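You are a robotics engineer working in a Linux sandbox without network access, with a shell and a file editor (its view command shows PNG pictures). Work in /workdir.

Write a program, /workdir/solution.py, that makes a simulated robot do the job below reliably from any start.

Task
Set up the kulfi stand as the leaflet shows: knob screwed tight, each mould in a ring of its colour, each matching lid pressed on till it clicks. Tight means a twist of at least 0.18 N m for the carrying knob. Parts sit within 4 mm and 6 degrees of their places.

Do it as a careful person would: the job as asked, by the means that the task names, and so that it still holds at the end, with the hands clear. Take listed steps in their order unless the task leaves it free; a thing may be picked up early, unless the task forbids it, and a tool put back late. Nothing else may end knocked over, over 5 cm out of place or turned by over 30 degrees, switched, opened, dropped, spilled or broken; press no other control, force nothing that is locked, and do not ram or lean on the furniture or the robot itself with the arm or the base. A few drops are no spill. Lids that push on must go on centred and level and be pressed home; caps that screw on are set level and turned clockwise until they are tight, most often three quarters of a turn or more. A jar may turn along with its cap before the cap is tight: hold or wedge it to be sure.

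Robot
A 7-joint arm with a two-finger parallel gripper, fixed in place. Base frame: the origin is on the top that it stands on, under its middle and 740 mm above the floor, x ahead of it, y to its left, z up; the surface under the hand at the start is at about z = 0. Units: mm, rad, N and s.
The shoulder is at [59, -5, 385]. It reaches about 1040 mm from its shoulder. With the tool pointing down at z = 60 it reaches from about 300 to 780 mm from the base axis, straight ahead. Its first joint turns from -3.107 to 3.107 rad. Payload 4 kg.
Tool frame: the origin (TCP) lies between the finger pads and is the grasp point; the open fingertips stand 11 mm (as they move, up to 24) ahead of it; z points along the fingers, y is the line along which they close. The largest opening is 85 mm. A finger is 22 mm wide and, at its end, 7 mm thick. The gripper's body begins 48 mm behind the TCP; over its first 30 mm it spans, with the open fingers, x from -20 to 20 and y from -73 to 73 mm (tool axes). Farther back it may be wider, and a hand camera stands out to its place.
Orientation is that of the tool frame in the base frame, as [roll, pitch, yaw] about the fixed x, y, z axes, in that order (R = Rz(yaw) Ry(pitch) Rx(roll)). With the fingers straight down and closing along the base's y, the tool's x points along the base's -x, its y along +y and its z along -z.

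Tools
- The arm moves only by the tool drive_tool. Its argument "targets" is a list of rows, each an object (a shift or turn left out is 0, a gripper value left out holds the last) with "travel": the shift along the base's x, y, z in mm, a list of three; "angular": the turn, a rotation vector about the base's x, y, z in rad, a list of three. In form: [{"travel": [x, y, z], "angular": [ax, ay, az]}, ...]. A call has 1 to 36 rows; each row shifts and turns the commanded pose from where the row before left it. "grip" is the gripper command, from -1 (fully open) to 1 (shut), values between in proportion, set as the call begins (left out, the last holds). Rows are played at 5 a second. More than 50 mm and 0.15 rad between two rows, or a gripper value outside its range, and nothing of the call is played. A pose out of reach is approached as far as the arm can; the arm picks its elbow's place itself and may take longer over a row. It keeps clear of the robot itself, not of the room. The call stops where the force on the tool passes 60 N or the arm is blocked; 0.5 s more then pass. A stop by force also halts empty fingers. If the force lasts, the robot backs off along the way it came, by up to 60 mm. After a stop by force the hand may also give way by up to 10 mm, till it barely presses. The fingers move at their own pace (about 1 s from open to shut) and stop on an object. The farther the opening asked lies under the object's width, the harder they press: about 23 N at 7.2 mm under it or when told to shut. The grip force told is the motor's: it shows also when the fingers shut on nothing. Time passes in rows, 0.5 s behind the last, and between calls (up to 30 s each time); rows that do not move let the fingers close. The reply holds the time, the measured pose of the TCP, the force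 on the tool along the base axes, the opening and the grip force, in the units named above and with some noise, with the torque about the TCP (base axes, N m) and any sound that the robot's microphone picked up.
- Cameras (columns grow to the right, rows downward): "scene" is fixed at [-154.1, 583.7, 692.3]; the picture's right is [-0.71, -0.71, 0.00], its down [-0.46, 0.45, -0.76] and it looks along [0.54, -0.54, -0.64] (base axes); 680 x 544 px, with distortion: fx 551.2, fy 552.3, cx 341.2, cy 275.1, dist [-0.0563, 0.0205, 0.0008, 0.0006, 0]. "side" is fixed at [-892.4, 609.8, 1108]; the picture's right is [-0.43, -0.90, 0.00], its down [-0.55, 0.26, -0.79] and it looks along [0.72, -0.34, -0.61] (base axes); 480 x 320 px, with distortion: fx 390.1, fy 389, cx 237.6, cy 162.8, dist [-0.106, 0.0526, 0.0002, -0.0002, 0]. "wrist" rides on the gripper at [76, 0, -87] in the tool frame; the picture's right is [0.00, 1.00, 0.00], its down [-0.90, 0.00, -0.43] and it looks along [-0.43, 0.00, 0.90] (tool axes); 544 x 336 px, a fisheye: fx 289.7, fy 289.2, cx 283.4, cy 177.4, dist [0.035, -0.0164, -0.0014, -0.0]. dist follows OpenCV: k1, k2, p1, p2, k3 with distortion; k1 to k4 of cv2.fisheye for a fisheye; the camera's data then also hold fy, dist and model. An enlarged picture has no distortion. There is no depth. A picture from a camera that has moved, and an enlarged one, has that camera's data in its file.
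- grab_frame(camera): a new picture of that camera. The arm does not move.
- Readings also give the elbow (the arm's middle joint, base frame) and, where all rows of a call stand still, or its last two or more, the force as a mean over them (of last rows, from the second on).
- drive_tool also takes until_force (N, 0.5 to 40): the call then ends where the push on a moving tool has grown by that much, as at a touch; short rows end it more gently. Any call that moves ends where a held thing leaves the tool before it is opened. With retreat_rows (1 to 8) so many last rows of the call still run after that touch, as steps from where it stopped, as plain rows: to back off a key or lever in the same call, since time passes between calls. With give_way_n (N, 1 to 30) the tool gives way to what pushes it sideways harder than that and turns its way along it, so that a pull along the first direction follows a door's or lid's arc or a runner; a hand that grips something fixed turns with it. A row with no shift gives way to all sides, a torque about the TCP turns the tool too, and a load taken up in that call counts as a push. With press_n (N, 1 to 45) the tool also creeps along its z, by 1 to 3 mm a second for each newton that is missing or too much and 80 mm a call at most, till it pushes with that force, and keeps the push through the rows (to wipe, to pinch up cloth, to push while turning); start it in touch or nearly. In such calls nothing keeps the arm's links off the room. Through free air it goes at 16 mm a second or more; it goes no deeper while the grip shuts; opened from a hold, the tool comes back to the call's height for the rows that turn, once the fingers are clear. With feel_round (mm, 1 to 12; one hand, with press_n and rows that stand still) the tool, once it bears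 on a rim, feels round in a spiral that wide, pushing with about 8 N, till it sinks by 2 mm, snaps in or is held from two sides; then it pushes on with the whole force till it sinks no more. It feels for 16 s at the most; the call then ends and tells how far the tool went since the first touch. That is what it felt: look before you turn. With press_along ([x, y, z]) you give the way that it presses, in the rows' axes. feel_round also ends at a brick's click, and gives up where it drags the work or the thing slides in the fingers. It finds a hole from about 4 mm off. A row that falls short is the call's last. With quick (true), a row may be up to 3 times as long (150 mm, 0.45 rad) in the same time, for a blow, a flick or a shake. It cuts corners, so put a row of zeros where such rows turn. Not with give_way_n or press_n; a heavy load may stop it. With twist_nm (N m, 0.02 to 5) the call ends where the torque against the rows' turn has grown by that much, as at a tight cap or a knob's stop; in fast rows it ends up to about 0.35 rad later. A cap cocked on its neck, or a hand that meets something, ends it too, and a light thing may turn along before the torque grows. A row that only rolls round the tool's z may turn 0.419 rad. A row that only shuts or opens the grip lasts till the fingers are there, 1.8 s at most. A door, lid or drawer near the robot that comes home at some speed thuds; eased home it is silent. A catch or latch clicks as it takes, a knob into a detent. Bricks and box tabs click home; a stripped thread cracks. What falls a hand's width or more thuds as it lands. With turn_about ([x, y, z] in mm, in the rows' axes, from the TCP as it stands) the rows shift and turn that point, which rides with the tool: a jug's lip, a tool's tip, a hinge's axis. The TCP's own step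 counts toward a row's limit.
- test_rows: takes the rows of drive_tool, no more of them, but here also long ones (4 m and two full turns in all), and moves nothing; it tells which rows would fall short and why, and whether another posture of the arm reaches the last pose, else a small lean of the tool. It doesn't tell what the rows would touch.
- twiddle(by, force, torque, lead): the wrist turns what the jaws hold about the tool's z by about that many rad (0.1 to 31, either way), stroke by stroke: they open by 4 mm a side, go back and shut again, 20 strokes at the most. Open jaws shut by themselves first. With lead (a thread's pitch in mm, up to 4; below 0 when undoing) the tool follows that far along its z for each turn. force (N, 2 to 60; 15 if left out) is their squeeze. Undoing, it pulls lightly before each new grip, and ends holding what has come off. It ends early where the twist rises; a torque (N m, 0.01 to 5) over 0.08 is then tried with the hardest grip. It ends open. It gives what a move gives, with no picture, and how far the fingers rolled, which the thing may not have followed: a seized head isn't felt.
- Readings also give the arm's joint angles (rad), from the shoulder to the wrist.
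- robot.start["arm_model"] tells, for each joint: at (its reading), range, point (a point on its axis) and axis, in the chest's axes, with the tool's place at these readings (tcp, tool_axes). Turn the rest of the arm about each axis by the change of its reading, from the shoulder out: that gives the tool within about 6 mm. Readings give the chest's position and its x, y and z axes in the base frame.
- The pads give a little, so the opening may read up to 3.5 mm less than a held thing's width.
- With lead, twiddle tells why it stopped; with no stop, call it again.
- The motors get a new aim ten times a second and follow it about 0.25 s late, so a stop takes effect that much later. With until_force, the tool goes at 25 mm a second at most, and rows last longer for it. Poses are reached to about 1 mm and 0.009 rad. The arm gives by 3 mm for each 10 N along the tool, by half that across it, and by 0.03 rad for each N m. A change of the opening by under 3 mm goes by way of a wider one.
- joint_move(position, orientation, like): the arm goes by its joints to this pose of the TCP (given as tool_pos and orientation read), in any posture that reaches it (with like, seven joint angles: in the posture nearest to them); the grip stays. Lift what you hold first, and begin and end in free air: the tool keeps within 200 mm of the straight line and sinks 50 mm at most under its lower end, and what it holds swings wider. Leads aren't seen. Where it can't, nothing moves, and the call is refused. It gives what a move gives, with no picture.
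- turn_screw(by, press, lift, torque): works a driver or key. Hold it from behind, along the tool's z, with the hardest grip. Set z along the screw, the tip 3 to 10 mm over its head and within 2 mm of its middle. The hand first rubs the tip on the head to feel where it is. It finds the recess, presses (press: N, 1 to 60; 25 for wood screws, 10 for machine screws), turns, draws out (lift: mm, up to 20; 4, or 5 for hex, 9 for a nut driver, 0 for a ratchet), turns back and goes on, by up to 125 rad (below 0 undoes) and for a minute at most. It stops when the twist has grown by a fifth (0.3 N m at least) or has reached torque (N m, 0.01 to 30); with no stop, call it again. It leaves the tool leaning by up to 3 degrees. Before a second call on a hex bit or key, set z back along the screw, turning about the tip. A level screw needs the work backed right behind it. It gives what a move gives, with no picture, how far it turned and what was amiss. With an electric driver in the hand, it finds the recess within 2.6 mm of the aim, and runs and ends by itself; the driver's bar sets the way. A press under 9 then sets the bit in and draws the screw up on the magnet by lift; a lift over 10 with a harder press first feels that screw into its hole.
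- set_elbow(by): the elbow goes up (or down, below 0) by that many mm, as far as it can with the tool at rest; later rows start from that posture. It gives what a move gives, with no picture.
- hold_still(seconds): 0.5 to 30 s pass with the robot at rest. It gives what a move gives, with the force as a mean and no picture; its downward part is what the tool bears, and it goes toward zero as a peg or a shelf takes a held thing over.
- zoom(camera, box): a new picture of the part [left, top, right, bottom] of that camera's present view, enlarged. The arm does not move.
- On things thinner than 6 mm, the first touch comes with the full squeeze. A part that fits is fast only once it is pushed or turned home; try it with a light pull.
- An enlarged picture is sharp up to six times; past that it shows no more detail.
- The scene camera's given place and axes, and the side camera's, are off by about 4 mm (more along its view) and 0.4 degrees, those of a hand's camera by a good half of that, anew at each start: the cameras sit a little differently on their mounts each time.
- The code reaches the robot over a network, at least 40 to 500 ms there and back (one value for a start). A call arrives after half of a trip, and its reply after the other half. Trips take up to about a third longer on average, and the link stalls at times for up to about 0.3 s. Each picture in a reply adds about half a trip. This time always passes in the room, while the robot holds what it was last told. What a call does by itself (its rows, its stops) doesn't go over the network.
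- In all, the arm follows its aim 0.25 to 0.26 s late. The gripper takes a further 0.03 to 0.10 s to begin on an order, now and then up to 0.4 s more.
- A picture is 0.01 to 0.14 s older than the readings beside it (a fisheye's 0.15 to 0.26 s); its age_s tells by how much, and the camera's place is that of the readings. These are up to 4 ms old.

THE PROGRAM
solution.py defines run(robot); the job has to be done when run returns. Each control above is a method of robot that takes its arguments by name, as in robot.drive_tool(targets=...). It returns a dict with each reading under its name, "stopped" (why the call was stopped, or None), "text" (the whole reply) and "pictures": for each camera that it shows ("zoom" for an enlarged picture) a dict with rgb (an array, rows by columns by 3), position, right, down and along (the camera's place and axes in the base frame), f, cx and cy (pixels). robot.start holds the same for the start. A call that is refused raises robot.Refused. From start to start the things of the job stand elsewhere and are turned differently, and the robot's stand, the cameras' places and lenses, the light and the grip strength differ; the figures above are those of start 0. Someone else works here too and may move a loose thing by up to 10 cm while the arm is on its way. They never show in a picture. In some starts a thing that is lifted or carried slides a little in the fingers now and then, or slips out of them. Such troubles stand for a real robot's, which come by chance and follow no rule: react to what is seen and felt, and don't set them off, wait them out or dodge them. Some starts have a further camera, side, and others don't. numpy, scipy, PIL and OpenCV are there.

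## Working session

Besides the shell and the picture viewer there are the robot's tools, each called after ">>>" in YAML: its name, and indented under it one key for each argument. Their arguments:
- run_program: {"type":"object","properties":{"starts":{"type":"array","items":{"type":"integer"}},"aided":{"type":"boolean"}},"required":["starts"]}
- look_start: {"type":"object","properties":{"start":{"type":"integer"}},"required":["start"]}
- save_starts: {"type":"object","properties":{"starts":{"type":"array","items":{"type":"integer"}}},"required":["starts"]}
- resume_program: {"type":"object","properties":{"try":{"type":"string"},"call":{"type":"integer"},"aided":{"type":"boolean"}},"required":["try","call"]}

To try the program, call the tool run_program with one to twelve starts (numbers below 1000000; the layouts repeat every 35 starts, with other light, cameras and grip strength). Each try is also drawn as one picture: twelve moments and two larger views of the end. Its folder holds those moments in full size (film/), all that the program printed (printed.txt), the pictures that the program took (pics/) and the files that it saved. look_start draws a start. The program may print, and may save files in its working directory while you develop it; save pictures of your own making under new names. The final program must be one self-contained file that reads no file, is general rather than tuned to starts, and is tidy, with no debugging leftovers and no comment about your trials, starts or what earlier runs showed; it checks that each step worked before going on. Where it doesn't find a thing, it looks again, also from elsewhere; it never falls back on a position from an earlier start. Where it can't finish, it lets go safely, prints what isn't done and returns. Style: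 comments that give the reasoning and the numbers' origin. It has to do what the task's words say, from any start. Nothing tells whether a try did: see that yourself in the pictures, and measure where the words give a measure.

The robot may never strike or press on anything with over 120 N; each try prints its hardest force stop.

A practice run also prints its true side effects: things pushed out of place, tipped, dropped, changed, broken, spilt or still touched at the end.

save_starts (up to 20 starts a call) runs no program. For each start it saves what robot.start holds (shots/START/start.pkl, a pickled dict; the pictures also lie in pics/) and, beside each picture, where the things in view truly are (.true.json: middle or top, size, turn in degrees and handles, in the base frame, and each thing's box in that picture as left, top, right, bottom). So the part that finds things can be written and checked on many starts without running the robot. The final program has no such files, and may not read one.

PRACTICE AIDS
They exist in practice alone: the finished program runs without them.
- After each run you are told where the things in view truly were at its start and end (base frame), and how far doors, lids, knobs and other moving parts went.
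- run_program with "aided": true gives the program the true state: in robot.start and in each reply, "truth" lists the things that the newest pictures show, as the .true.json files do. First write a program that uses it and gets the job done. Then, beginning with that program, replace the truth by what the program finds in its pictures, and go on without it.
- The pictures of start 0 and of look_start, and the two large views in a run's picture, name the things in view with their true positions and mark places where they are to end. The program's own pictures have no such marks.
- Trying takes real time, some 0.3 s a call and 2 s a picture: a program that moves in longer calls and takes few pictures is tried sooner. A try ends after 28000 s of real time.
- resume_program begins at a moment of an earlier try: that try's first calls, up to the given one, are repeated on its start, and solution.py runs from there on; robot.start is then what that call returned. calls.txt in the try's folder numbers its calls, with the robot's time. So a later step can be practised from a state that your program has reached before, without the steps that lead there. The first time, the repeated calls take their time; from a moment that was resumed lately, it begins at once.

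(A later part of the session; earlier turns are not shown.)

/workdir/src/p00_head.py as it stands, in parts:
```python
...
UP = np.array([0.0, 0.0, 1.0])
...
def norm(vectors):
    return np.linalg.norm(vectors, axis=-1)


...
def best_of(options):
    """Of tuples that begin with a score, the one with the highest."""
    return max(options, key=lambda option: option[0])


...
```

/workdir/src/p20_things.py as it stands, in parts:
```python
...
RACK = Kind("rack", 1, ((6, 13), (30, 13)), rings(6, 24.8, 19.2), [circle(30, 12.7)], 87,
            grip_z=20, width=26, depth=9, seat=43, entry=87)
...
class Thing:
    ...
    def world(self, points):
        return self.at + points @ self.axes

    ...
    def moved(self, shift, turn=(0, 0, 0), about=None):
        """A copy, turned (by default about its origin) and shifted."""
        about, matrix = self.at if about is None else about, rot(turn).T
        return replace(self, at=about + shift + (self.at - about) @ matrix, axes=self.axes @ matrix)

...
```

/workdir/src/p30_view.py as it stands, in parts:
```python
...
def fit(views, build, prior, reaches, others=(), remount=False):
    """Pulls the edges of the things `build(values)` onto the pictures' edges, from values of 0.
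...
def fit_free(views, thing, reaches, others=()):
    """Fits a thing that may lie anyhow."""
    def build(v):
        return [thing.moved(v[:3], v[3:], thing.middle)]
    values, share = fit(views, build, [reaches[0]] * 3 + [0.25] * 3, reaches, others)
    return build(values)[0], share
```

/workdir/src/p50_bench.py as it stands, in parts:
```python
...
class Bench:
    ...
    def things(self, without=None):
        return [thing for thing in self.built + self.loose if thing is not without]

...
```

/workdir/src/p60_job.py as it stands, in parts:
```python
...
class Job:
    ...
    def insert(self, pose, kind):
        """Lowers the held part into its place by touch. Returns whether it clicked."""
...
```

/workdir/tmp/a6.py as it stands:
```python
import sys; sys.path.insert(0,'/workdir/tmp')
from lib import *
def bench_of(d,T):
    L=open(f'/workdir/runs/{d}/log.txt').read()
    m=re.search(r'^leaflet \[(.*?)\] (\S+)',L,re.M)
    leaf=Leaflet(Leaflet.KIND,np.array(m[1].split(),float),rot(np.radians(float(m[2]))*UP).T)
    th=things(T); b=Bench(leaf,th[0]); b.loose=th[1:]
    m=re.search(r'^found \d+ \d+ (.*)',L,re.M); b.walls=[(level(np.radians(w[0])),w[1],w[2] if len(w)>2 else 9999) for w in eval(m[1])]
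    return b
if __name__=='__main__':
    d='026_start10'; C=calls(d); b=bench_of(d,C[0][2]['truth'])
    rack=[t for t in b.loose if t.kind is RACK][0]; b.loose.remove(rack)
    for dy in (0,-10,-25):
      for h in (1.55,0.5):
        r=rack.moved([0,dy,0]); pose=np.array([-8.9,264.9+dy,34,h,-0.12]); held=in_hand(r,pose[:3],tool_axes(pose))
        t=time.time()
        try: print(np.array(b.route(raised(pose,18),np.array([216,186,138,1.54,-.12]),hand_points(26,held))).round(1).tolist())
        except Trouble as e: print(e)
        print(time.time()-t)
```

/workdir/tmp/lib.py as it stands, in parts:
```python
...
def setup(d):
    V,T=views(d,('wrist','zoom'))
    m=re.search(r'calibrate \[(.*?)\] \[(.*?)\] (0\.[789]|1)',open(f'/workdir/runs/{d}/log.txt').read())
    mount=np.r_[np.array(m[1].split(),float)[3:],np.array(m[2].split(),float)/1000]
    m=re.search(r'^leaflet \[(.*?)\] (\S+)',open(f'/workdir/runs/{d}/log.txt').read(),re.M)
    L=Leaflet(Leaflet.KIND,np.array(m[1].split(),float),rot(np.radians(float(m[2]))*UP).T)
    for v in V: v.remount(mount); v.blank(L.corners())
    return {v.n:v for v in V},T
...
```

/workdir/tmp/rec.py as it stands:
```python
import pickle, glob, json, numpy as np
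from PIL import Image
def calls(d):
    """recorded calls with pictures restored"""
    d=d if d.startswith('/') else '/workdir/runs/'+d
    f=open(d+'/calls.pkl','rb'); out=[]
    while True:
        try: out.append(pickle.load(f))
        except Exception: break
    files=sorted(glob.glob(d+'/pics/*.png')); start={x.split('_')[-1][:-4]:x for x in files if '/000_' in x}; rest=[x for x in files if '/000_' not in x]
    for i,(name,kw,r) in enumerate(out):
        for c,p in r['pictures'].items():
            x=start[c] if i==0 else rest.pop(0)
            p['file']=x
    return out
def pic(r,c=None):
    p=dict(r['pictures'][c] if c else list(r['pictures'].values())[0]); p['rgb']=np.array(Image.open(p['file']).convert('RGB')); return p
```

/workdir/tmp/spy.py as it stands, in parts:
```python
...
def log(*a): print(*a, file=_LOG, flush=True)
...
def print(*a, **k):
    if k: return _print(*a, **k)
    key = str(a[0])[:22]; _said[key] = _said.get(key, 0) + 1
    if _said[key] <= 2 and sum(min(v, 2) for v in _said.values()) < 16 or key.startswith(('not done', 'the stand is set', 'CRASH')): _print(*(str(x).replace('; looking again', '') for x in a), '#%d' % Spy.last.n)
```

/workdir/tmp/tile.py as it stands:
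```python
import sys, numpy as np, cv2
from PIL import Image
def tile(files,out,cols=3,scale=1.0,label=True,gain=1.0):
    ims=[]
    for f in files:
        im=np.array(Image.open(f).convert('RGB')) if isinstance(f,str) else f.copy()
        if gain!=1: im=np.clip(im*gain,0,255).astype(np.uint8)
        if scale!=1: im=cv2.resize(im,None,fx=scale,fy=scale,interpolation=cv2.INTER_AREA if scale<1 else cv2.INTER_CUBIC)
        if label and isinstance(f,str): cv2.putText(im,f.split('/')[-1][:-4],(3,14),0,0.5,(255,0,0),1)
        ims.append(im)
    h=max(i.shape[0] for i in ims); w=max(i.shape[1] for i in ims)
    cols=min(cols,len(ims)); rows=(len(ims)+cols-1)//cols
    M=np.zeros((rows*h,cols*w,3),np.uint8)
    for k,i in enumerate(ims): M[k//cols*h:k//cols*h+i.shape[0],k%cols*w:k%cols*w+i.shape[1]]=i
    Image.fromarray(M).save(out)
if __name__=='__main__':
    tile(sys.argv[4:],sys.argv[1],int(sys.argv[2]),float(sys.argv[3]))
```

```bash
cd /workdir && cat tmp/a15.py tmp/a17.py tmp/a18.py tmp/a5.py tmp/sh2.py
```

```text
import sys,os; sys.path.insert(0,'/workdir/tmp')
from a6 import *
d='029_start19'; C=calls(d); b=bench_of(d,C[0][2]['truth'])
sp=[t for t in b.loose if t.kind is SPACER][0]; print(b.leaflet.own(sp.at))
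def gap(tcp,A,P):
    W=tcp+P@A
    return min(b.room_distance(W).min(), min(t.distance(W).min() for t in b.things(sp)), W[:,2].min()+5)
def span(tcp,A): return norm(tcp-WRIST*A[2]-SHOULDER)
for op in (42,):
  P=hand_points(op)
  for r in (-.6,-.45,-.3,.3,.45,.6):
   for dx in (0,5):
    best=[]
    for h in np.radians(np.arange(-180,180,7.5)):
        for t in np.arange(-.72,1.1,.12):
            A=tool_axes(np.array([0,0,0,h,t]))@rot(r*level(h)).T; tcp=sp.world(UP*28)+(10-fingertip(24))*A[2]+dx*A[0]
            if span(tcp,A)<721: best.append((round(min(gap(raised(tcp,z),A,P) for z in (0,25,70)),1),round(np.degrees(h)),round(t,2),round(span(tcp,A))))
    best.sort(reverse=True); print(op,r,dx,[tuple(map(float,x)) for x in best[:4]])
import re,glob,numpy as np,collections
S=collections.defaultdict(list)
for f in sorted(glob.glob('runs/0[23][0-9]_*/log.txt')):
    if f<'runs/024': continue
    L=open(f).read()
    for m in re.finditer(r'#(\d+) zoom.*\n   held (.*?) moved \[(.*?)\] axis \[(.*?)\] (\S+) err (.*)',L):
        k=m[2].split()[-1]; mv=np.array(m[3].split(),float); ax=np.array(m[4].split(),float); s=float(m[5]); S[k].append(s)
        try: e=np.array(eval(m[6]))[:3]
        except: e=np.zeros(3)
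        if np.linalg.norm(mv)>3 or abs(ax[0])>.08 or s<.6 or np.linalg.norm(e[:2])>2: print(f[5:-8],m[1],k,mv,ax,s,m[6])
for k,v in S.items(): print(k,len(v),np.percentile(v,[0,2,5,10,25,50,90]).round(2))
import sys,os; sys.path.insert(0,'/workdir/tmp')
from a6 import *
from PIL import Image
d='030_start28'; V,T=setup(d); ims=[]
for n in (83,103,106):
    v=V[n]; t=[t for t in v.truth if t['name']=='ring rack'][0]; print({k:t[k] for k in ('centre','yaw','tilt')})
    rk=[t for t in things(v.truth) if t.kind is RACK][0]
    f,s=fit_free([v],rk,(6,3,1.5,1,.7)); print(s,(f.at-v.hand[0])@v.hand[1].T,f.axes@v.hand[1].T, f.at-rk.at)
    ims.append(draw(v,[f]))
Image.fromarray(np.hstack([cv2.resize(i,(520,520)) for i in ims])).save('tmp/v.png')
from lib import *
import lib,ast
lib.log=print
def truth_things(W):
    tr={}
    for v in W:
        for t in v.truth: tr[(t['name'],tuple(np.round(np.array(t['centre'])/10)))]=t
    return list(tr.values())
def test(d,ns,kind,colour,at,true=None):
    V,T=setup(d); W=[V[n] for n in ns]
    O=things(truth_things(W)); at=np.array(at,float)
    me=min((o for o in O if o.kind is kind),key=lambda o:norm(o.middle-(at if true is None else true))); O.remove(me)
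    for o in O:
        if o.kind in (MOULD,LID): o.colour=str(colour_name(*tint(W,o,o.world(circle(o.kind.height,0.55*o.kind.radius)[:,0]),[x for x in O if x is not o])))
    t=time.time()
    P=Plan(W,at[:2]-330,at[:2]+330,2)
    f,s=find_strayed(P,Thing(kind,at,colour=colour),[],O)
    print(d,kind.name,'true',me.middle,'->',f and (f.middle,f.axes[2]),s,'%.1fs'%(time.time()-t))
if __name__=='__main__':
    test('021_start34',[47,49,51],SPACER,'white',[294,-266,136])
    test('021_start10',[89,91,94],KNOB,'black',[22,383,0])
    test('021_start16',[66,68,70],RACK,'',[276,106,0])
    test('024_start0',[225,227,229],MOULD,'green',[657,111,0],[745,59,17])
    test('024_start0',[239,241,243],MOULD,'green',[707,208,0],[745,59,17])
# sh2.py run n1 n2 ... : shows the pictures of these log calls side by side
import sys; sys.path.insert(0,'/workdir/tmp')
from lib import *
from PIL import Image
d=sys.argv[1]; C=calls(d); ims=[]
for n in map(int,sys.argv[2:]):
    im=pic(C[n][2])['rgb']; im=np.clip(im*(150/np.percentile(im,70)),0,255).astype(np.uint8)
    s=440/im.shape[0]; ims.append(cv2.resize(im,None,fx=s,fy=s,interpolation=cv2.INTER_CUBIC)[:440])
rows=[]; row=[]
for im in ims:
    if sum(i.shape[1] for i in row)+im.shape[1]>1500: rows.append(row); row=[]
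    row.append(im)
rows.append(row); W=max(sum(i.shape[1] for i in r) for r in rows)
Image.fromarray(np.vstack([np.pad(np.hstack(r),((0,0),(0,W-sum(i.shape[1] for i in r)),(0,0))) for r in rows])).save('/workdir/tmp/v.png')
```

```bash
cd /workdir && cp -r src tmp/src_v4 && grep -nE "^(pick|place|set down|search|TROUBLE|nudge|   held|   inserted|   close|   feel|   pressed|   done)" runs/030_start28/log.txt | cut -c1-170 | awk 'NR<=22 || NR>=60' | head -90
```

```text
76:pick white spacer [464.05  80.21   0.  ] merit 27.4 [464.05  80.21  42.13  -2.03   0.  ]
91:place white spacer [404.5  -46.94   7.  ] merit 20.8 [404.76 -46.34  49.8   -1.97  -0.  ]
94:   held white spacer moved [-0.4  -0.49  0.  ] axis [-0.01 -0.    0.  ] 0.83 err [0.6, -0.3, 0.2]
103:   inserted 0.1 
109:   done white spacer clicked False truth ([0.0, -0.7, -0.2], {'centre': [404.0, -46.0, 25.0], 'yaw': 56.0, 'tilt': 0, 'foot_top_z': [7.0, 43.0]})
111:pick rack [304.86 154.78   0.  ] merit 27.3 [304.86 154.78  35.01  -1.79   0.  ]
119:TROUBLE the rack is not between the fingers
123:pick rack [303.53 156.33   0.  ] merit 26.6 [303.53 156.33  35.01  -0.61   0.  ]
129:TROUBLE the rack is not where it was
139:search rack [303.53 156.33   0.  ] -> (array([248.63, 230.02,  12.82]), array([-0.01,  0.  ,  1.  ]), np.float64(0.7902912621359224), ([-0.4, 0.0, -2.2, -0.0], {'cent
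147:   close (array([249.18, 229.92,  14.14]), array([0., 0., 1.]), np.float64(0.7352415026833632), ([0.2, -0.1, -0.9, -0.1], {'centre': [249.0, 230.0, 15.0], 'yaw': -21.
149:pick rack [249.2  229.96   0.  ] merit 26.8 [249.2  229.96  35.01  -1.08   0.  ]
159:place rack [404.38 -47.1   43.  ] merit 23.8 [404.32 -46.37  78.6   -1.49  -0.  ]
162:   held rack moved [-1.21 -0.42 -0.24] axis [0.16 0.02 0.01] 0.41 err [1.2, -2.4, -0.0, -4.0]
163:TROUBLE the rack is not to be made out in the hand
165:place rack [404.38 -47.1   43.  ] merit 23.2 [403.71 -46.78  78.6   -0.45  -0.  ]
168:   held rack moved [-1.14 -0.3  -0.22] axis [0.15 0.   0.01] 0.38 err [3.1, -0.7, -0.3, -2.4]
169:TROUBLE the rack is not to be made out in the hand
171:place rack [404.38 -47.1   43.  ] merit 23.2 [403.77 -47.52  78.6    0.6   -0.  ]
174:   held rack moved [-4.63 -0.22 -0.28] axis [ 0.16 -0.04  0.01] 0.37 err [-1.3, -0.3, -0.3, 5.7]
175:TROUBLE the rack is not to be made out in the hand
177:set down rack 0 [305.63 129.21  -6.  ] 26.935217909367505 [304.93 128.97  35.6    0.33  -0.  ]
471:place yellow mould [447.02 -94.48   7.  ] merit 24.0 [447.19 -94.52  91.    -0.24  -0.01]
474:   held yellow mould moved [ 2.32 -0.   -0.  ] axis [-0.02  0.    0.  ] 0.79 err [1.8, 0.0, -0.5]
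483:   inserted -0.2 
489:   done yellow mould clicked False truth ([0.4, -0.6, 0.0], {'centre': [447.0, -94.0, 47.0], 'yaw': 155.0, 'tilt': 0, 'foot_top_z': [7.0, 87.0]})
491:pick pink mould [706.17 -60.55   0.  ] merit 23.9 [706.17 -60.55  84.64  -0.22   0.  ]
504:place pink mould [467.15 -35.57   7.  ] merit 15.8 [468.04 -35.41  90.8    0.17   0.  ]
507:   held pink mould moved [ 0.34 -0.46  0.02] axis [-0.01  0.01  0.  ] 0.78 err [0.4, -0.7, -0.3]
513:   inserted -0.1 
519:   done pink mould clicked False truth ([0.5, 0.0, -0.3], {'centre': [466.0, -35.0, 47.0], 'yaw': -90.0, 'tilt': 0, 'foot_top_z': [7.0, 87.0]})
521:pick yellow mould [827.26 -63.05   0.  ] merit 10.7 [825.77 -62.02  84.42   2.54  -0.24]
532:place yellow mould [365.05  -1.77   7.  ] merit 10.5 [364.45   0.54  92.2    1.83  -0.24]
535:   held yellow mould moved [ 2.27  0.12 -0.58] axis [-0.02  0.01  0.  ] 0.70 err [0.2, 1.4, 0.4]
544:   inserted 0.1 
550:   done yellow mould clicked False truth ([0.1, -0.3, 0.0], {'centre': [365.0, -2.0, 47.0], 'yaw': -163.0, 'tilt': 0, 'foot_top_z': [7.0, 87.0]})
565:pick green lid [233.95 -39.05   0.  ] merit 14.1 [237.01 -41.87  26.26  -0.74  -0.24]
574:place green lid [ 387.13 -106.99   77.  ] merit 13.8 [ 389.84 -110.01  103.2    -0.84   -0.24]
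577:   held green lid moved [-0.05 -0.21  0.04] axis [-0.02  0.01  0.  ] 0.89 err [0.7, -0.5, 0.2]
587:   inserted 0.3 snap
593:   done green lid clicked True truth ([-0.0, 0.8, -0.7], {'centre': [387.0, -107.0, 84.0], 'yaw': 130.0, 'tilt': 0, 'foot_top_z': [77.0, 90.0]})
595:pick yellow lid [579.29 -22.4    0.  ] merit 22.5 [579.29 -22.4   24.47  -0.83   0.  ]
604:place yellow lid [365.22  -1.26  77.  ] merit 13.6 [364.94  -0.98 101.5    2.35   0.  ]
607:   held yellow lid moved [-1.24  0.37  0.03] axis [-0.02 -0.    0.  ] 0.94 err [1.0, -0.1, -0.0]
612:   inserted 0.1 snap
618:   done yellow lid clicked True truth ([0.2, 1.1, -0.0], {'centre': [365.0, -2.0, 84.0], 'yaw': -96.0, 'tilt': 0, 'foot_top_z': [77.0, 90.0]})
620:pick green lid [ 258.91 -194.8     0.  ] merit 21.5 [ 258.91 -194.8    24.47    1.58    0.  ]
630:place green lid [425.57  11.53  77.  ] merit 12.6 [425.65  11.61 101.3    0.82   0.  ]
633:   held green lid moved [0.07 0.32 0.04] axis [-0.01  0.    0.  ] 0.98 err [0.4, 0.3, -0.2]
642:   inserted -5.4 
643:TROUBLE the green lid did not go home
645:place green lid [426.61  10.48  77.  ] merit 6.5 [426.82  10.88 101.33   0.29  -0.01]
648:   held green lid moved [-0.88 -0.23 -4.81] axis [ 0.02 -0.   -0.  ] 0.90 err [-0.2, -0.7, -1.7]
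654:   inserted -1.2 snap
660:   done green lid clicked True truth ([-0.2, -0.3, -0.3], {'centre': [425.0, 11.0, 84.0], 'yaw': 169.0, 'tilt': 0, 'foot_top_z': [77.0, 90.0]})
662:pick yellow lid [ 431.05 -289.85    0.  ] merit 22.2 [ 431.05 -289.85   24.47    0.25    0.  ]
671:place yellow lid [447.05 -93.96  77.  ] merit 12.7 [447.17 -93.99 102.4   -0.24   0.  ]
674:   held yellow lid moved [ 2.82  1.1  -0.37] axis [-0.33 -0.    0.05] 0.59 err [0.3, -2.9, -45.7]
677:place yellow lid [446.91 -94.59  77.  ] merit 10.7 [451.71 -97.66 101.54  -0.76  -0.33]
680:   held yellow lid moved [-1.68 -2.57  0.44] axis [ 0.17 -0.01 -0.04] 0.54 err [-10.1, 9.0, -43.5]
683:place yellow lid [446.88 -94.44  77.  ] merit 12.8 [448.36 -97.35 102.31  -0.63  -0.15]
686:   held yellow lid moved [-0.02 -1.12  0.01] axis [ 0.02 -0.   -0.  ] 0.61 err [-4.2, 4.3, -45.1]
692:   feel at 3.2
695:   inserted -10.7 
701:   done yellow lid clicked False truth ([60.3, 12.0, -1.4], {'centre': [387.0, -107.0, 84.0], 'yaw': 130.0, 'tilt': 0, 'foot_top_z': [77.0, 90.0]})
706:   pressed 3.4636479149832695 
707:TROUBLE the yellow lid does not click
719:search yellow lid [447.49 -94.75  77.  ] -> (array([508.24, -70.71,  25.49]), array([0.44, 0.9 , 0.07]), np.float64(0.4794952681388013), ([-2.8, 6.3, 18.5], {'centre'
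727:   close (array([510.71, -75.74,   9.39]), array([-0.05,  0.13, -0.99]), np.float64(0.6191950464396285), ([-0.3, 1.3, 2.4], {'centre': [511.0, -77.0, 7.0], 'yaw': 76.
729:pick pink lid [ 610.4 -300.9    0. ] merit 12.3 [ 608.72 -297.1    26.26    1.99   -0.24]
740:place pink lid [467.23 -35.75  77.  ] merit 12.6 [471.72 -35.56 102.9    0.04  -0.25]
743:   held pink lid moved [ 0.22  0.21 -3.67] axis [-0.01  0.    0.  ] 0.86 err [-0.2, -0.4, -0.1]
753:   feel at 9.1
755:   inserted -0.5 snap
761:   done pink lid clicked True truth ([-0.3, 0.4, -0.5], {'centre': [467.0, -35.0, 84.0], 'yaw': 130.0, 'tilt': 0, 'foot_top_z': [77.0, 90.0]})
763:pick pink lid [ 742.24 -175.16    0.  ] merit 9.0 [ 739.11 -169.86   26.75    2.1    -0.36]
773:place pink lid [345.88 -60.64  77.  ] merit 9.3 [344.74 -66.06 105.59  -1.78  -0.36]
775:TROUBLE stopped in row 8: the held thing left the tool; the commanded pose is now the measured one
786:search pink lid [ 716.3  -165.94  151.3 ] -> (array([430.03, -47.75,  21.21]), array([ 1.  , -0.09,  0.01]), np.float64(0.4608695652173913), ([-37.0, -12.7, -62.8], {
794:   close (array([422.34, -48.73,  33.82]), array([ 0.13, -0.97,  0.19]), np.float64(0.5310344827586206), ([-44.7, -13.7, -50.2], {'centre': [467.0, -35.0, 84.0], 'yaw
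795:TROUBLE the pink lid is not near [ 716. -166.]
806:search pink lid [739.92  10.56   0.  ] -> (array([ 533.6 , -255.06,    4.35]), array([ 0.02, -0.06, -1.  ]), np.float64(0.6618705035971223), ([0.6, -1.1, -2.7], {'cen
814:   close (array([ 533.55, -254.33,    7.34]), array([-0.01,  0.01,  1.  ]), np.float64(0.9537037037037037), ([0.6, -0.3, 0.3], {'centre': [533.0, -254.0, 7.0], 'yaw':
816:pick pink lid [ 533.53 -254.4     0.  ] merit 17.0 [ 533.53 -254.4    24.47    1.34    0.  ]
826:place pink lid [345.88 -60.64  77.  ] merit 9.5 [345.21 -60.77 102.7    0.18   0.  ]
829:   held pink lid moved [0.38 0.04 0.04] axis [-0.01 -0.    0.  ] 1.00 err [0.5, -0.3, -0.1]
835:   inserted 0.1 snap
841:   done pink lid clicked True truth ([-0.1, -0.3, -1.2], {'centre': [345.0, -61.0, 84.0], 'yaw': 11.0, 'tilt': 0, 'foot_top_z': [77.0, 90.0]})
843:pick yellow lid [511.01 -76.59  15.93] merit -88.1 [520.45 -81.8   26.12  -0.56  -0.72]
850:place None None merit -inf None
```

```bash
cd /workdir && sed -n 660,676p runs/030_start28/log.txt | grep -v recognise | cut -c1-260; sed -n 843,900p runs/030_start28/log.txt | grep -E "^(pick|place|set down|search|TROUBLE|nudge|   held|   inserted|   close|   feel|   pressed|   done)" | cut -c1-220
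```

```text
   done green lid clicked True truth ([-0.2, -0.3, -0.3], {'centre': [425.0, 11.0, 84.0], 'yaw': 169.0, 'tilt': 0, 'foot_top_z': [77.0, 90.0]})
#384 drive_tool {'grip': -0.5058823529411764, 'n': 1, 'd': [0.0, 0.0, 0.0]} t 828.7 [428.0, 11.3, 166.6] F [0.3, 0.0, 0.4] Mz -0.02 w 64.0 q [-0.   0.5 -0.1  2.1  0.1  0.5  0.2]  
pick yellow lid [ 431.05 -289.85    0.  ] merit 22.2 [ 431.05 -289.85   24.47    0.25    0.  ]
#385 drive_tool {'n': 12, 'd': [3.1, -301.2, -41.6]} t 832.1 [428.6, -290.8, 124.8] F [-0.9, -0.3, -0.2] Mz 0.01 w 64.0 q [-0.8  0.8 -0.1  1.8  0.1  0.6  0.8]  
#386 grab_frame {'camera': 'wrist'} 
   seen yellow lid [ 431.64 -290.44    0.  ] shift 0.8 err [0.6, 0.6, -0.5]
#387 drive_tool {'until_force': 6, 'n': 5, 'd': [3.0, 0.4, -85.3]} t 837.5 [431.4, -290.0, 37.8] F [1.0, -0.6, -0.2] Mz 0.01 w 64.0 q [-0.7  0.9 -0.1  1.8  0.2  0.4  0.8]  
#388 drive_tool {'until_force': 6, 'n': 1, 'd': [0.2, -0.4, -13.3]} t 839.0 [431.7, -290.2, 25.0] F [-0.2, -0.4, 0.4] Mz 0.02 w 64.0 q [-0.7  1.  -0.1  1.8  0.2  0.4  0.8]  
#389 drive_tool {'grip': 1.0, 'n': 1, 'd': [0.0, 0.0, 0.0]} t 841.0 [431.7, -290.2, 25.4] F [-0.6, 0.5, 0.5] Mz 0.0 w 45.6 q [-0.7  1.  -0.1  1.8  0.2  0.4  0.8]  
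#390 drive_tool {'n': 3, 'd': [0.0, 0.0, 18.0]} t 842.5 [432.7, -289.9, 42.2] F [0.1, 0.6, -0.1] Mz 0.0 w 45.6 q [-0.7  0.9 -0.1  1.8  0.2  0.4  0.8]  
place yellow lid [447.05 -93.96  77.  ] merit 12.7 [447.17 -93.99 102.4   -0.24   0.  ]
#391 drive_tool {'n': 9, 'd': [-9.8, 201.8, 129.2]} t 845.4 [423.1, -87.7, 172.2] F [0.4, -0.5, -0.6] Mz -0.03 w 45.6 q [-0.2  0.5  0.1  2.1 -0.1  0.6  0.1]  
#392 zoom {'camera': 'wrist', 'box': [100, 46, 375, 302]} 
   held yellow lid moved [ 2.82  1.1  -0.37] axis [-0.33 -0.    0.05] 0.59 err [0.3, -2.9, -45.7]
   stand [405.6  -48.21   0.  ] 11.7 0.60 truth [-0.4, -0.2, -0.5, 0.7]
   fitted yellow mould [ 0.41 -0.37 -0.  ] [-0.   -0.01] 0.80 err [0.2, -0.6, -0.0]
pick yellow lid [511.01 -76.59  15.93] merit -88.1 [520.45 -81.8   26.12  -0.56  -0.72]
place None None merit -inf None
set down yellow lid 1.5707963267948966 [597.49 -54.11  23.  ] -5.659797458091777 [592.52 -43.09  38.9   -1.15   0.96]
search yellow lid [599.03 -55.51  22.42] -> (array([445.73, -99.83,  80.9 ]), array([ 0.01, -0.19,  0.98]), np.float64(0.4830917874396135), ([58.7, 7.2, -3.1], {'centre': [387.0, -107.0, 84.0], 'yaw': 130.0, 'tilt': 0, '
   close None
TROUBLE the yellow lid is not near [599. -56.]
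search yellow lid [739.92  10.56   0.  ] -> (array([472.44, -76.7 ,  69.09]), array([0.98, 0.19, 0.  ]), np.float64(0.5098039215686274), ([5.4, -41.7, -14.9], {'centre': [467.0, -35.0, 84.0], 'yaw': 130.0, 'tilt': 0, 'fo
   close (array([469.34, -78.12,  57.76]), array([-0.98,  0.18,  0.05]), np.float64(0.4774774774774775), ([2.3, -43.1, -26.2], {'centre': [467.0, -35.0, 84.0], 'yaw': 130.0, 'tilt': 0, 'foot_top_z': [77.0, 90.0]}))
TROUBLE the yellow lid is not near [740.  11.]
```

```bash
cd /workdir && python3 tmp/sh2.py 030_start28 392 395 && python3 - <<'E'
import sys; sys.path.insert(0,'/workdir/tmp')
from lib import *
C=calls('030_start28')
for n in (386,392,395,398):
    r=C[n][2]; print(n,C[n][0],[ (t['centre'],t['tilt'],t['yaw']) for t in r.get('truth',[]) if t['name']=='mould lid' and t['centre'][2]>100])
E
```

```text
Traceback (most recent call last):
  File "/workdir/tmp/sh2.py", line 7, in <module>
    im=pic(C[n][2])['rgb']; im=np.clip(im*(150/np.percentile(im,70)),0,255).astype(np.uint8)
       ~~~^^^^^^^^^
  File "/workdir/tmp/rec.py", line 17, in pic
    p=dict(r['pictures'][c] if c else list(r['pictures'].values())[0]); p['rgb']=np.array(Image.open(p['file']).convert('RGB')); return p
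                                      ~~~~~~~~~~~~~~~~~~~~~~~~~~~~^^^
IndexError: list index out of range
```

View /workdir/tmp/v.png

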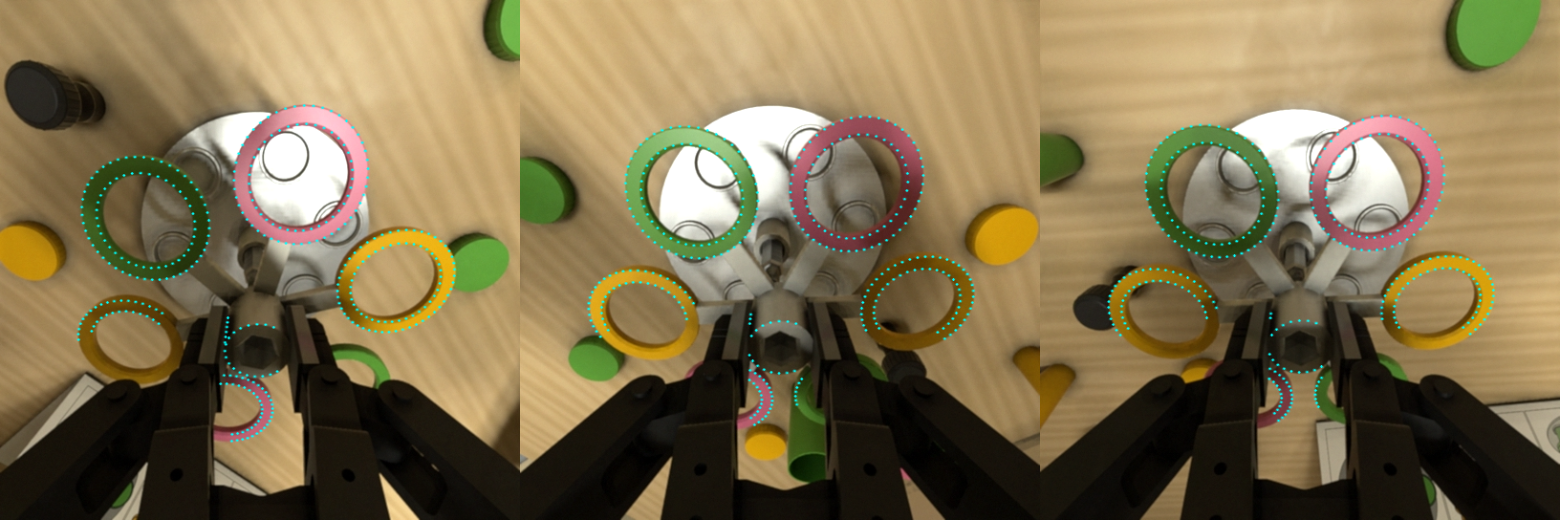

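```bash
cd /workdir && python3 tmp/sh2.py 030_start28 392 394 && python3 - <<'E'
import sys; sys.path.insert(0,'/workdir/tmp')
from lib import *
C=calls('030_start28')
for n in (386,392,394,396):
    r=C[n][2]; print(n,C[n][0],[ (t['centre'],t['tilt'],t['yaw']) for t in r.get('truth',[]) if t['name']=='mould lid' and t['centre'][2]>100])
E
```

```text
386 grab_frame []
392 zoom [([423.0, -86.0, 199.0], 11, 165.0)]
394 zoom [([442.0, -84.0, 196.0], 12, 134.0)]
396 zoom [([431.0, -83.0, 198.0], 7, 142.0)]
```

View /workdir/tmp/v.png

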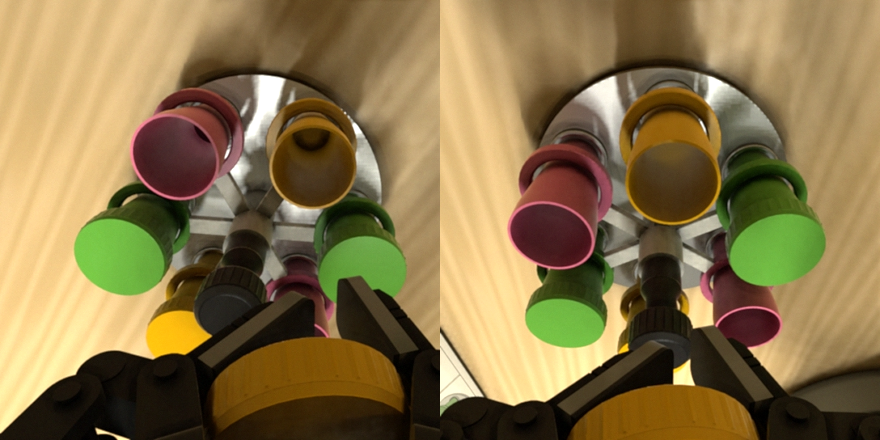

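```bash
cd /workdir/tmp
cat > a19.py <<'E'
# held-fit capture range
import sys,os; sys.path.insert(0,'/workdir/tmp')
from a6 import *
import collections
def cases(d):
    V,T=setup(d); L=open(f'/workdir/runs/{d}/log.txt').read()
    for m in re.finditer(r'#(\d+) zoom.*\n   held (.*?) moved \[(.*?)\] axis \[(.*?)\] (\S+) err (.*)',L):
        n=int(m[1]); v=V[n]; name=m[2].split()[-1]
        ts=[t for t in things(v.truth) if t.kind.name==name]
        if not ts: continue
        t=min(ts,key=lambda t:norm(t.middle-v.hand[0]))
        if norm(t.world(UP*t.kind.grip_z)-v.hand[0])>35: continue
        f,s=fit_free([v],t,(2,1,.7))
        if s>.65 and norm(f.at-t.at)<3: yield n,v,Thing(t.kind,t.at*[0,0,1]+f.at*[1,1,0],f.axes),s
def fit_held(view,thing,axes,reach):
    pivot = thing.world(UP * thing.kind.grip_z)
    def attempt(slid, swung, spun, reaches=(3,1.5,1,.7)):
        def build(v):
            return [thing.moved(v[:3] - slid * UP, (v[3:] + [0, swung, spun]) @ axes, pivot)]
        values, share = fit([view], build, [reaches[0]*.67, reaches[0]*.67, 0.15 + 0.7 * (slid != 0), 0.015, 0.08, 0.08], reaches)
        return share - 0.1 * (slid != 0) - 0.1 * abs(swung), share, build(values)[0]
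    best=attempt(0,0,0)
    if best[1]<0.7:
        spins=np.arange(-.24,.25,.06) if thing.kind is RACK else [0]
        best=best_of([best,*(attempt(*s,reach) for s in product((0,3,6,9,13,-4,-8),(0,-.15,.15,-.35,.35),spins))])
    return best[2],best[1]
if __name__=='__main__':
  rng=np.random.default_rng(0); R=collections.defaultdict(list)
  for d in sys.argv[1:]:
    seen=collections.Counter()
    for n,v,t,s in cases(d):
        seen[t.kind.name]+=1
        if seen[t.kind.name]>2: continue
        A=v.hand[1]; piv=t.world(UP*t.kind.grip_z)
        for what in ('down','up','x','swing','spin'):
            if what=='spin' and t.kind is not RACK: continue
            sg=rng.choice([-1,1])
            p={'down':t.moved(rng.uniform(2,12)*UP),'up':t.moved(-rng.uniform(2,8)*UP),'x':t.moved(sg*rng.uniform(3,8)*A[0]),
               'swing':t.moved(0*UP,sg*rng.uniform(.1,.35)*A[1],piv),'spin':t.moved(0*UP,sg*rng.uniform(.04,.2)*A[2],piv)}[what]
            for reach in ((3,1.5,1,.7),(6,3,1.5,1,.7)):
                t0=time.time(); f,s=fit_held(v,p,A,reach); e=f.at-t.at
                R[t.kind.name,what,reach[0]].append((norm(e[:2]),abs(e[2]),s,time.time()-t0))
  for k,v in sorted(R.items()):
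    v=np.array(v); print(k,'xy',v[:,0].round(1),'z',v[:,1].round(1),'s',v[:,2].round(2),'t %.1f'%v[:,3].max())
E
(python3 a19.py 030_start24 030_start31 > o1.txt 2>&1 &) ; timeout 560 python3 a19.py 030_start2 029_start15 > o2.txt 2>&1; sleep 10; cat o1.txt o2.txt | sort | cut -c1-170
```

```text
('knob', 'down', 3) xy [0.2 0.1] z [0.4 0.8] s [0.91 0.99] t 0.5
('knob', 'down', 3) xy [0.2 0.2] z [0.2 0.1] s [0.93 0.96] t 0.4
('knob', 'down', 6) xy [0.2 0.1] z [0.4 0.8] s [0.91 1.  ] t 0.5
('knob', 'down', 6) xy [0.2 0.2] z [0.2 0.1] s [0.93 0.97] t 0.5
('knob', 'swing', 3) xy [12.3  0.2] z [1.8 0. ] s [0.72 0.96] t 0.0
('knob', 'swing', 3) xy [13.   0.2] z [2. 0.] s [0.71 0.97] t 0.0
('knob', 'swing', 6) xy [12.3  0.2] z [1.8 0. ] s [0.72 0.96] t 0.0
('knob', 'swing', 6) xy [13.   0.2] z [2. 0.] s [0.71 0.97] t 0.0
('knob', 'up', 3) xy [1.  0.1] z [6.7 0.8] s [0.72 1.  ] t 0.4
('knob', 'up', 3) xy [2.9 3. ] z [6.5 6.9] s [0.71 0.71] t 0.0
('knob', 'up', 6) xy [1.  0.1] z [6.7 0.8] s [0.72 1.  ] t 0.5
('knob', 'up', 6) xy [2.9 3. ] z [6.5 6.9] s [0.71 0.71] t 0.0
('knob', 'x', 3) xy [0.9 0.2] z [0.3 0. ] s [0.74 0.97] t 0.4
('knob', 'x', 3) xy [11.5  0.2] z [5.8 0. ] s [0.84 0.96] t 0.4
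('knob', 'x', 6) xy [0.  0.2] z [0. 0.] s [0.93 0.97] t 0.5
('knob', 'x', 6) xy [10.3  0.2] z [5.7 0. ] s [0.84 0.96] t 0.5
('lid', 'down', 3) xy [0.1 0.3 0.6 0.2] z [1.5 1.  2.3 0.5] s [0.92 0.98 0.98 1.  ] t 0.4
('lid', 'down', 3) xy [0.2 0.2 0.6 0.1] z [1.4 1.2 1.5 0.5] s [1.   1.   0.98 0.96] t 0.4
('lid', 'down', 6) xy [0.1 0.2 0.4 0.2] z [1.5 0.9 2.1 0.5] s [0.92 0.98 1.   1.  ] t 0.5
('lid', 'down', 6) xy [0.2 0.2 0.6 0.1] z [1.4 1.2 1.5 0.5] s [1.   0.98 0.98 0.96] t 0.5
('lid', 'swing', 3) xy [0.9 0.7 0.4 0.5] z [0.  0.  0.1 0. ] s [0.95 0.93 0.96 0.98] t 0.4
('lid', 'swing', 3) xy [1.1 0.5 0.7 0.5] z [0.  0.  2.4 0. ] s [0.85 0.98 0.96 0.9 ] t 0.4
('lid', 'swing', 6) xy [0.4 0.5 0.7 0.7] z [2.  0.  2.4 0. ] s [0.9  0.98 0.94 0.94] t 0.5
('lid', 'swing', 6) xy [0.9 0.7 0.4 0.5] z [0.  0.  0.1 0. ] s [0.96 0.92 0.96 0.98] t 0.5
('lid', 'up', 3) xy [1.7 0.4 0.4 2. ] z [5.4 0.4 0.2 5.4] s [0.81 0.98 0.98 0.76] t 0.3
('lid', 'up', 3) xy [3.  0.4 0.8 0.2] z [5.3 0.1 0.7 1.1] s [0.75 0.98 1.   0.98] t 0.4
('lid', 'up', 6) xy [1.7 0.4 0.9 2. ] z [5.4 0.4 2.  5.4] s [0.81 0.98 0.98 0.76] t 0.4
('lid', 'up', 6) xy [3.  0.4 0.7 0.2] z [5.3 0.1 0.8 1.2] s [0.75 0.98 1.   0.98] t 0.4
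('lid', 'x', 3) xy [1.1 1.7 1.4 2. ] z [2.8 2.5 0.  0.2] s [0.87 0.71 0.77 0.71] t 0.4
('lid', 'x', 3) xy [1.2 1.6 1.2 2. ] z [2.5 0.1 0.  0.2] s [0.9  0.63 0.64 0.76] t 0.3
('lid', 'x', 6) xy [0.8 0.5 0.6 2. ] z [0.  0.1 0.  0.2] s [0.91 0.94 0.96 0.76] t 0.4
('lid', 'x', 6) xy [1.  0.4 0.6 0.6] z [2.7 0.  2.3 0. ] s [0.92 0.98 0.98 0.9 ] t 0.5
('mould', 'down', 3) xy [0.6 0.1 1.8 1.9] z [6.4 1.2 7.1 6.9] s [0.71 0.88 0.7  0.74] t 0.4
('mould', 'down', 3) xy [0.9 0.2 0.6 0. ] z [6.4 0.7 0.5 0.9] s [0.7  0.91 0.82 0.79] t 0.4
('mould', 'down', 6) xy [0.6 0.1 1.8 1.9] z [6.4 1.2 7.1 6.9] s [0.71 0.88 0.7  0.74] t 0.5
('mould', 'down', 6) xy [0.9 0.3 0.6 0.1] z [6.4 0.7 0.8 0.9] s [0.7  0.92 0.87 0.8 ] t 0.6
('mould', 'swing', 3) xy [0.3 1.2 3.2 0.5] z [0. 0. 0. 0.] s [0.74 0.89 0.72 0.72] t 0.4
('mould', 'swing', 3) xy [0.4 0.5 0.3 0.4] z [0.  0.  0.  0.1] s [0.78 0.88 0.78 0.94] t 0.4
('mould', 'swing', 6) xy [0.3 1.2 3.2 0.5] z [0. 0. 0. 0.] s [0.74 0.88 0.72 0.74] t 0.6
('mould', 'swing', 6) xy [0.4 0.4 0.3 0.3] z [0.  0.  0.  0.1] s [0.78 0.92 0.78 0.92] t 0.5
('mould', 'up', 3) xy [2.  1.6 0.1 0.2] z [4.7 3.4 1.5 1.1] s [0.73 0.75 0.86 0.81] t 0.4
('mould', 'up', 3) xy [2.4 0.7 0.7 2.3] z [4.7 3.4 1.2 6.7] s [0.75 0.72 0.91 0.73] t 0.4
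('mould', 'up', 6) xy [2.  1.6 0.1 0. ] z [4.7 3.4 1.5 1.1] s [0.73 0.75 0.86 0.81] t 0.6
('mould', 'up', 6) xy [2.4 0.7 0.7 2.3] z [4.7 3.4 1.2 6.7] s [0.75 0.72 0.91 0.73] t 0.5
('mould', 'x', 3) xy [0.6 0.3 8.9 0.5] z [0.5 3.8 0.8 0.1] s [0.62 0.67 0.62 0.93] t 0.5
('mould', 'x', 3) xy [1.8 0.6 2.7 0.5] z [4.4 0.3 5.  0. ] s [0.73 0.67 0.71 0.72] t 0.5
('mould', 'x', 6) xy [0.4 1.9 1.  0.5] z [0.1 0.1 1.6 0.1] s [0.78 0.84 0.89 0.93] t 0.6
('mould', 'x', 6) xy [3.  1.2 0.9 0.5] z [0.1 0.  0.  0. ] s [0.78 0.89 0.78 0.72] t 0.6
('rack', 'down', 3) xy [0.  0.1] z [1.2 1.3] s [0.7  0.87] t 6.4
('rack', 'down', 3) xy [0.1 0. ] z [1.4 1.6] s [0.77 0.81] t 7.2
('rack', 'down', 6) xy [0.  0.1] z [1.2 1.3] s [0.71 0.87] t 10.0
('rack', 'down', 6) xy [0.1 0. ] z [1.4 1.6] s [0.77 0.81] t 11.3
('rack', 'spin', 3) xy [0.  0.1] z [0.1 1.6] s [0.64 0.82] t 7.2
('rack', 'spin', 3) xy [0. 0.] z [1.6 1.6] s [0.75 0.81] t 7.8
('rack', 'spin', 6) xy [0.  0.2] z [0.1 1.2] s [0.64 0.87] t 10.2
('rack', 'spin', 6) xy [0.2 0. ] z [1.3 1.6] s [0.77 0.81] t 10.6
('rack', 'swing', 3) xy [0.  0.1] z [0.1 0.1] s [0.65 0.63] t 7.6
('rack', 'swing', 3) xy [1.1 0. ] z [0.1 1.6] s [0.61 0.8 ] t 8.1
('rack', 'swing', 6) xy [0.  0.1] z [0.1 1.6] s [0.65 0.82] t 12.2
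('rack', 'swing', 6) xy [0. 0.] z [1.6 1.6] s [0.75 0.8 ] t 13.1
('rack', 'up', 3) xy [0.  0.1] z [1.6 1.2] s [0.72 0.88] t 6.8
('rack', 'up', 3) xy [0.1 0. ] z [1.4 1.5] s [0.77 0.81] t 6.8
('rack', 'up', 6) xy [0.  0.1] z [1.6 1.2] s [0.72 0.88] t 9.9
('rack', 'up', 6) xy [0.1 0. ] z [1.4 1.5] s [0.77 0.81] t 10.8
('rack', 'x', 3) xy [1.7 3.4] z [0.3 1.2] s [0.45 0.46] t 7.0
('rack', 'x', 3) xy [1.8 1.8] z [1.2 0.3] s [0.4  0.41] t 7.2
('rack', 'x', 6) xy [0.1 0. ] z [1.4 1.6] s [0.77 0.8 ] t 11.4
('rack', 'x', 6) xy [0.1 5.7] z [0.7 1.4] s [0.66 0.45] t 10.8
('spacer', 'down', 3) xy [2.5 0.9] z [4.7 3.1] s [0.72 0.91] t 0.3
('spacer', 'down', 3) xy [2.9 0.1] z [4.8 0.3] s [0.73 0.9 ] t 0.3
('spacer', 'down', 6) xy [2.5 1. ] z [4.7 3. ] s [0.72 0.89] t 0.5
('spacer', 'down', 6) xy [2.9 0.1] z [4.8 0.3] s [0.73 0.9 ] t 0.4
('spacer', 'swing', 3) xy [ 0.3 19.2] z [0.  5.7] s [0.8  0.76] t 0.3
('spacer', 'swing', 3) xy [0.3 0.2] z [0. 0.] s [0.87 0.87] t 0.4
('spacer', 'swing', 6) xy [ 0.3 13.5] z [0.  3.1] s [0.8  0.79] t 0.5
('spacer', 'swing', 6) xy [0.3 0.1] z [0. 0.] s [0.87 0.88] t 0.4
('spacer', 'up', 3) xy [1.  0.9] z [2.  3.1] s [0.8  0.91] t 0.4
('spacer', 'up', 3) xy [2.4 1.1] z [6.3 2.7] s [0.84 0.82] t 0.4
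('spacer', 'up', 6) xy [1.1 1. ] z [2.1 3. ] s [0.82 0.87] t 0.5
('spacer', 'up', 6) xy [2.4 9. ] z [6.4 7.1] s [0.84 0.77] t 0.5
('spacer', 'x', 3) xy [1.9 1.7] z [4.4 3. ] s [0.7  0.84] t 0.4
('spacer', 'x', 3) xy [6.4 1.2] z [4.3 3.2] s [0.74 0.88] t 0.4
('spacer', 'x', 6) xy [0.2 1.1] z [0.  3.1] s [0.85 0.88] t 0.5
('spacer', 'x', 6) xy [0.3 1.7] z [0. 6.] s [0.85 0.84] t 0.5
```

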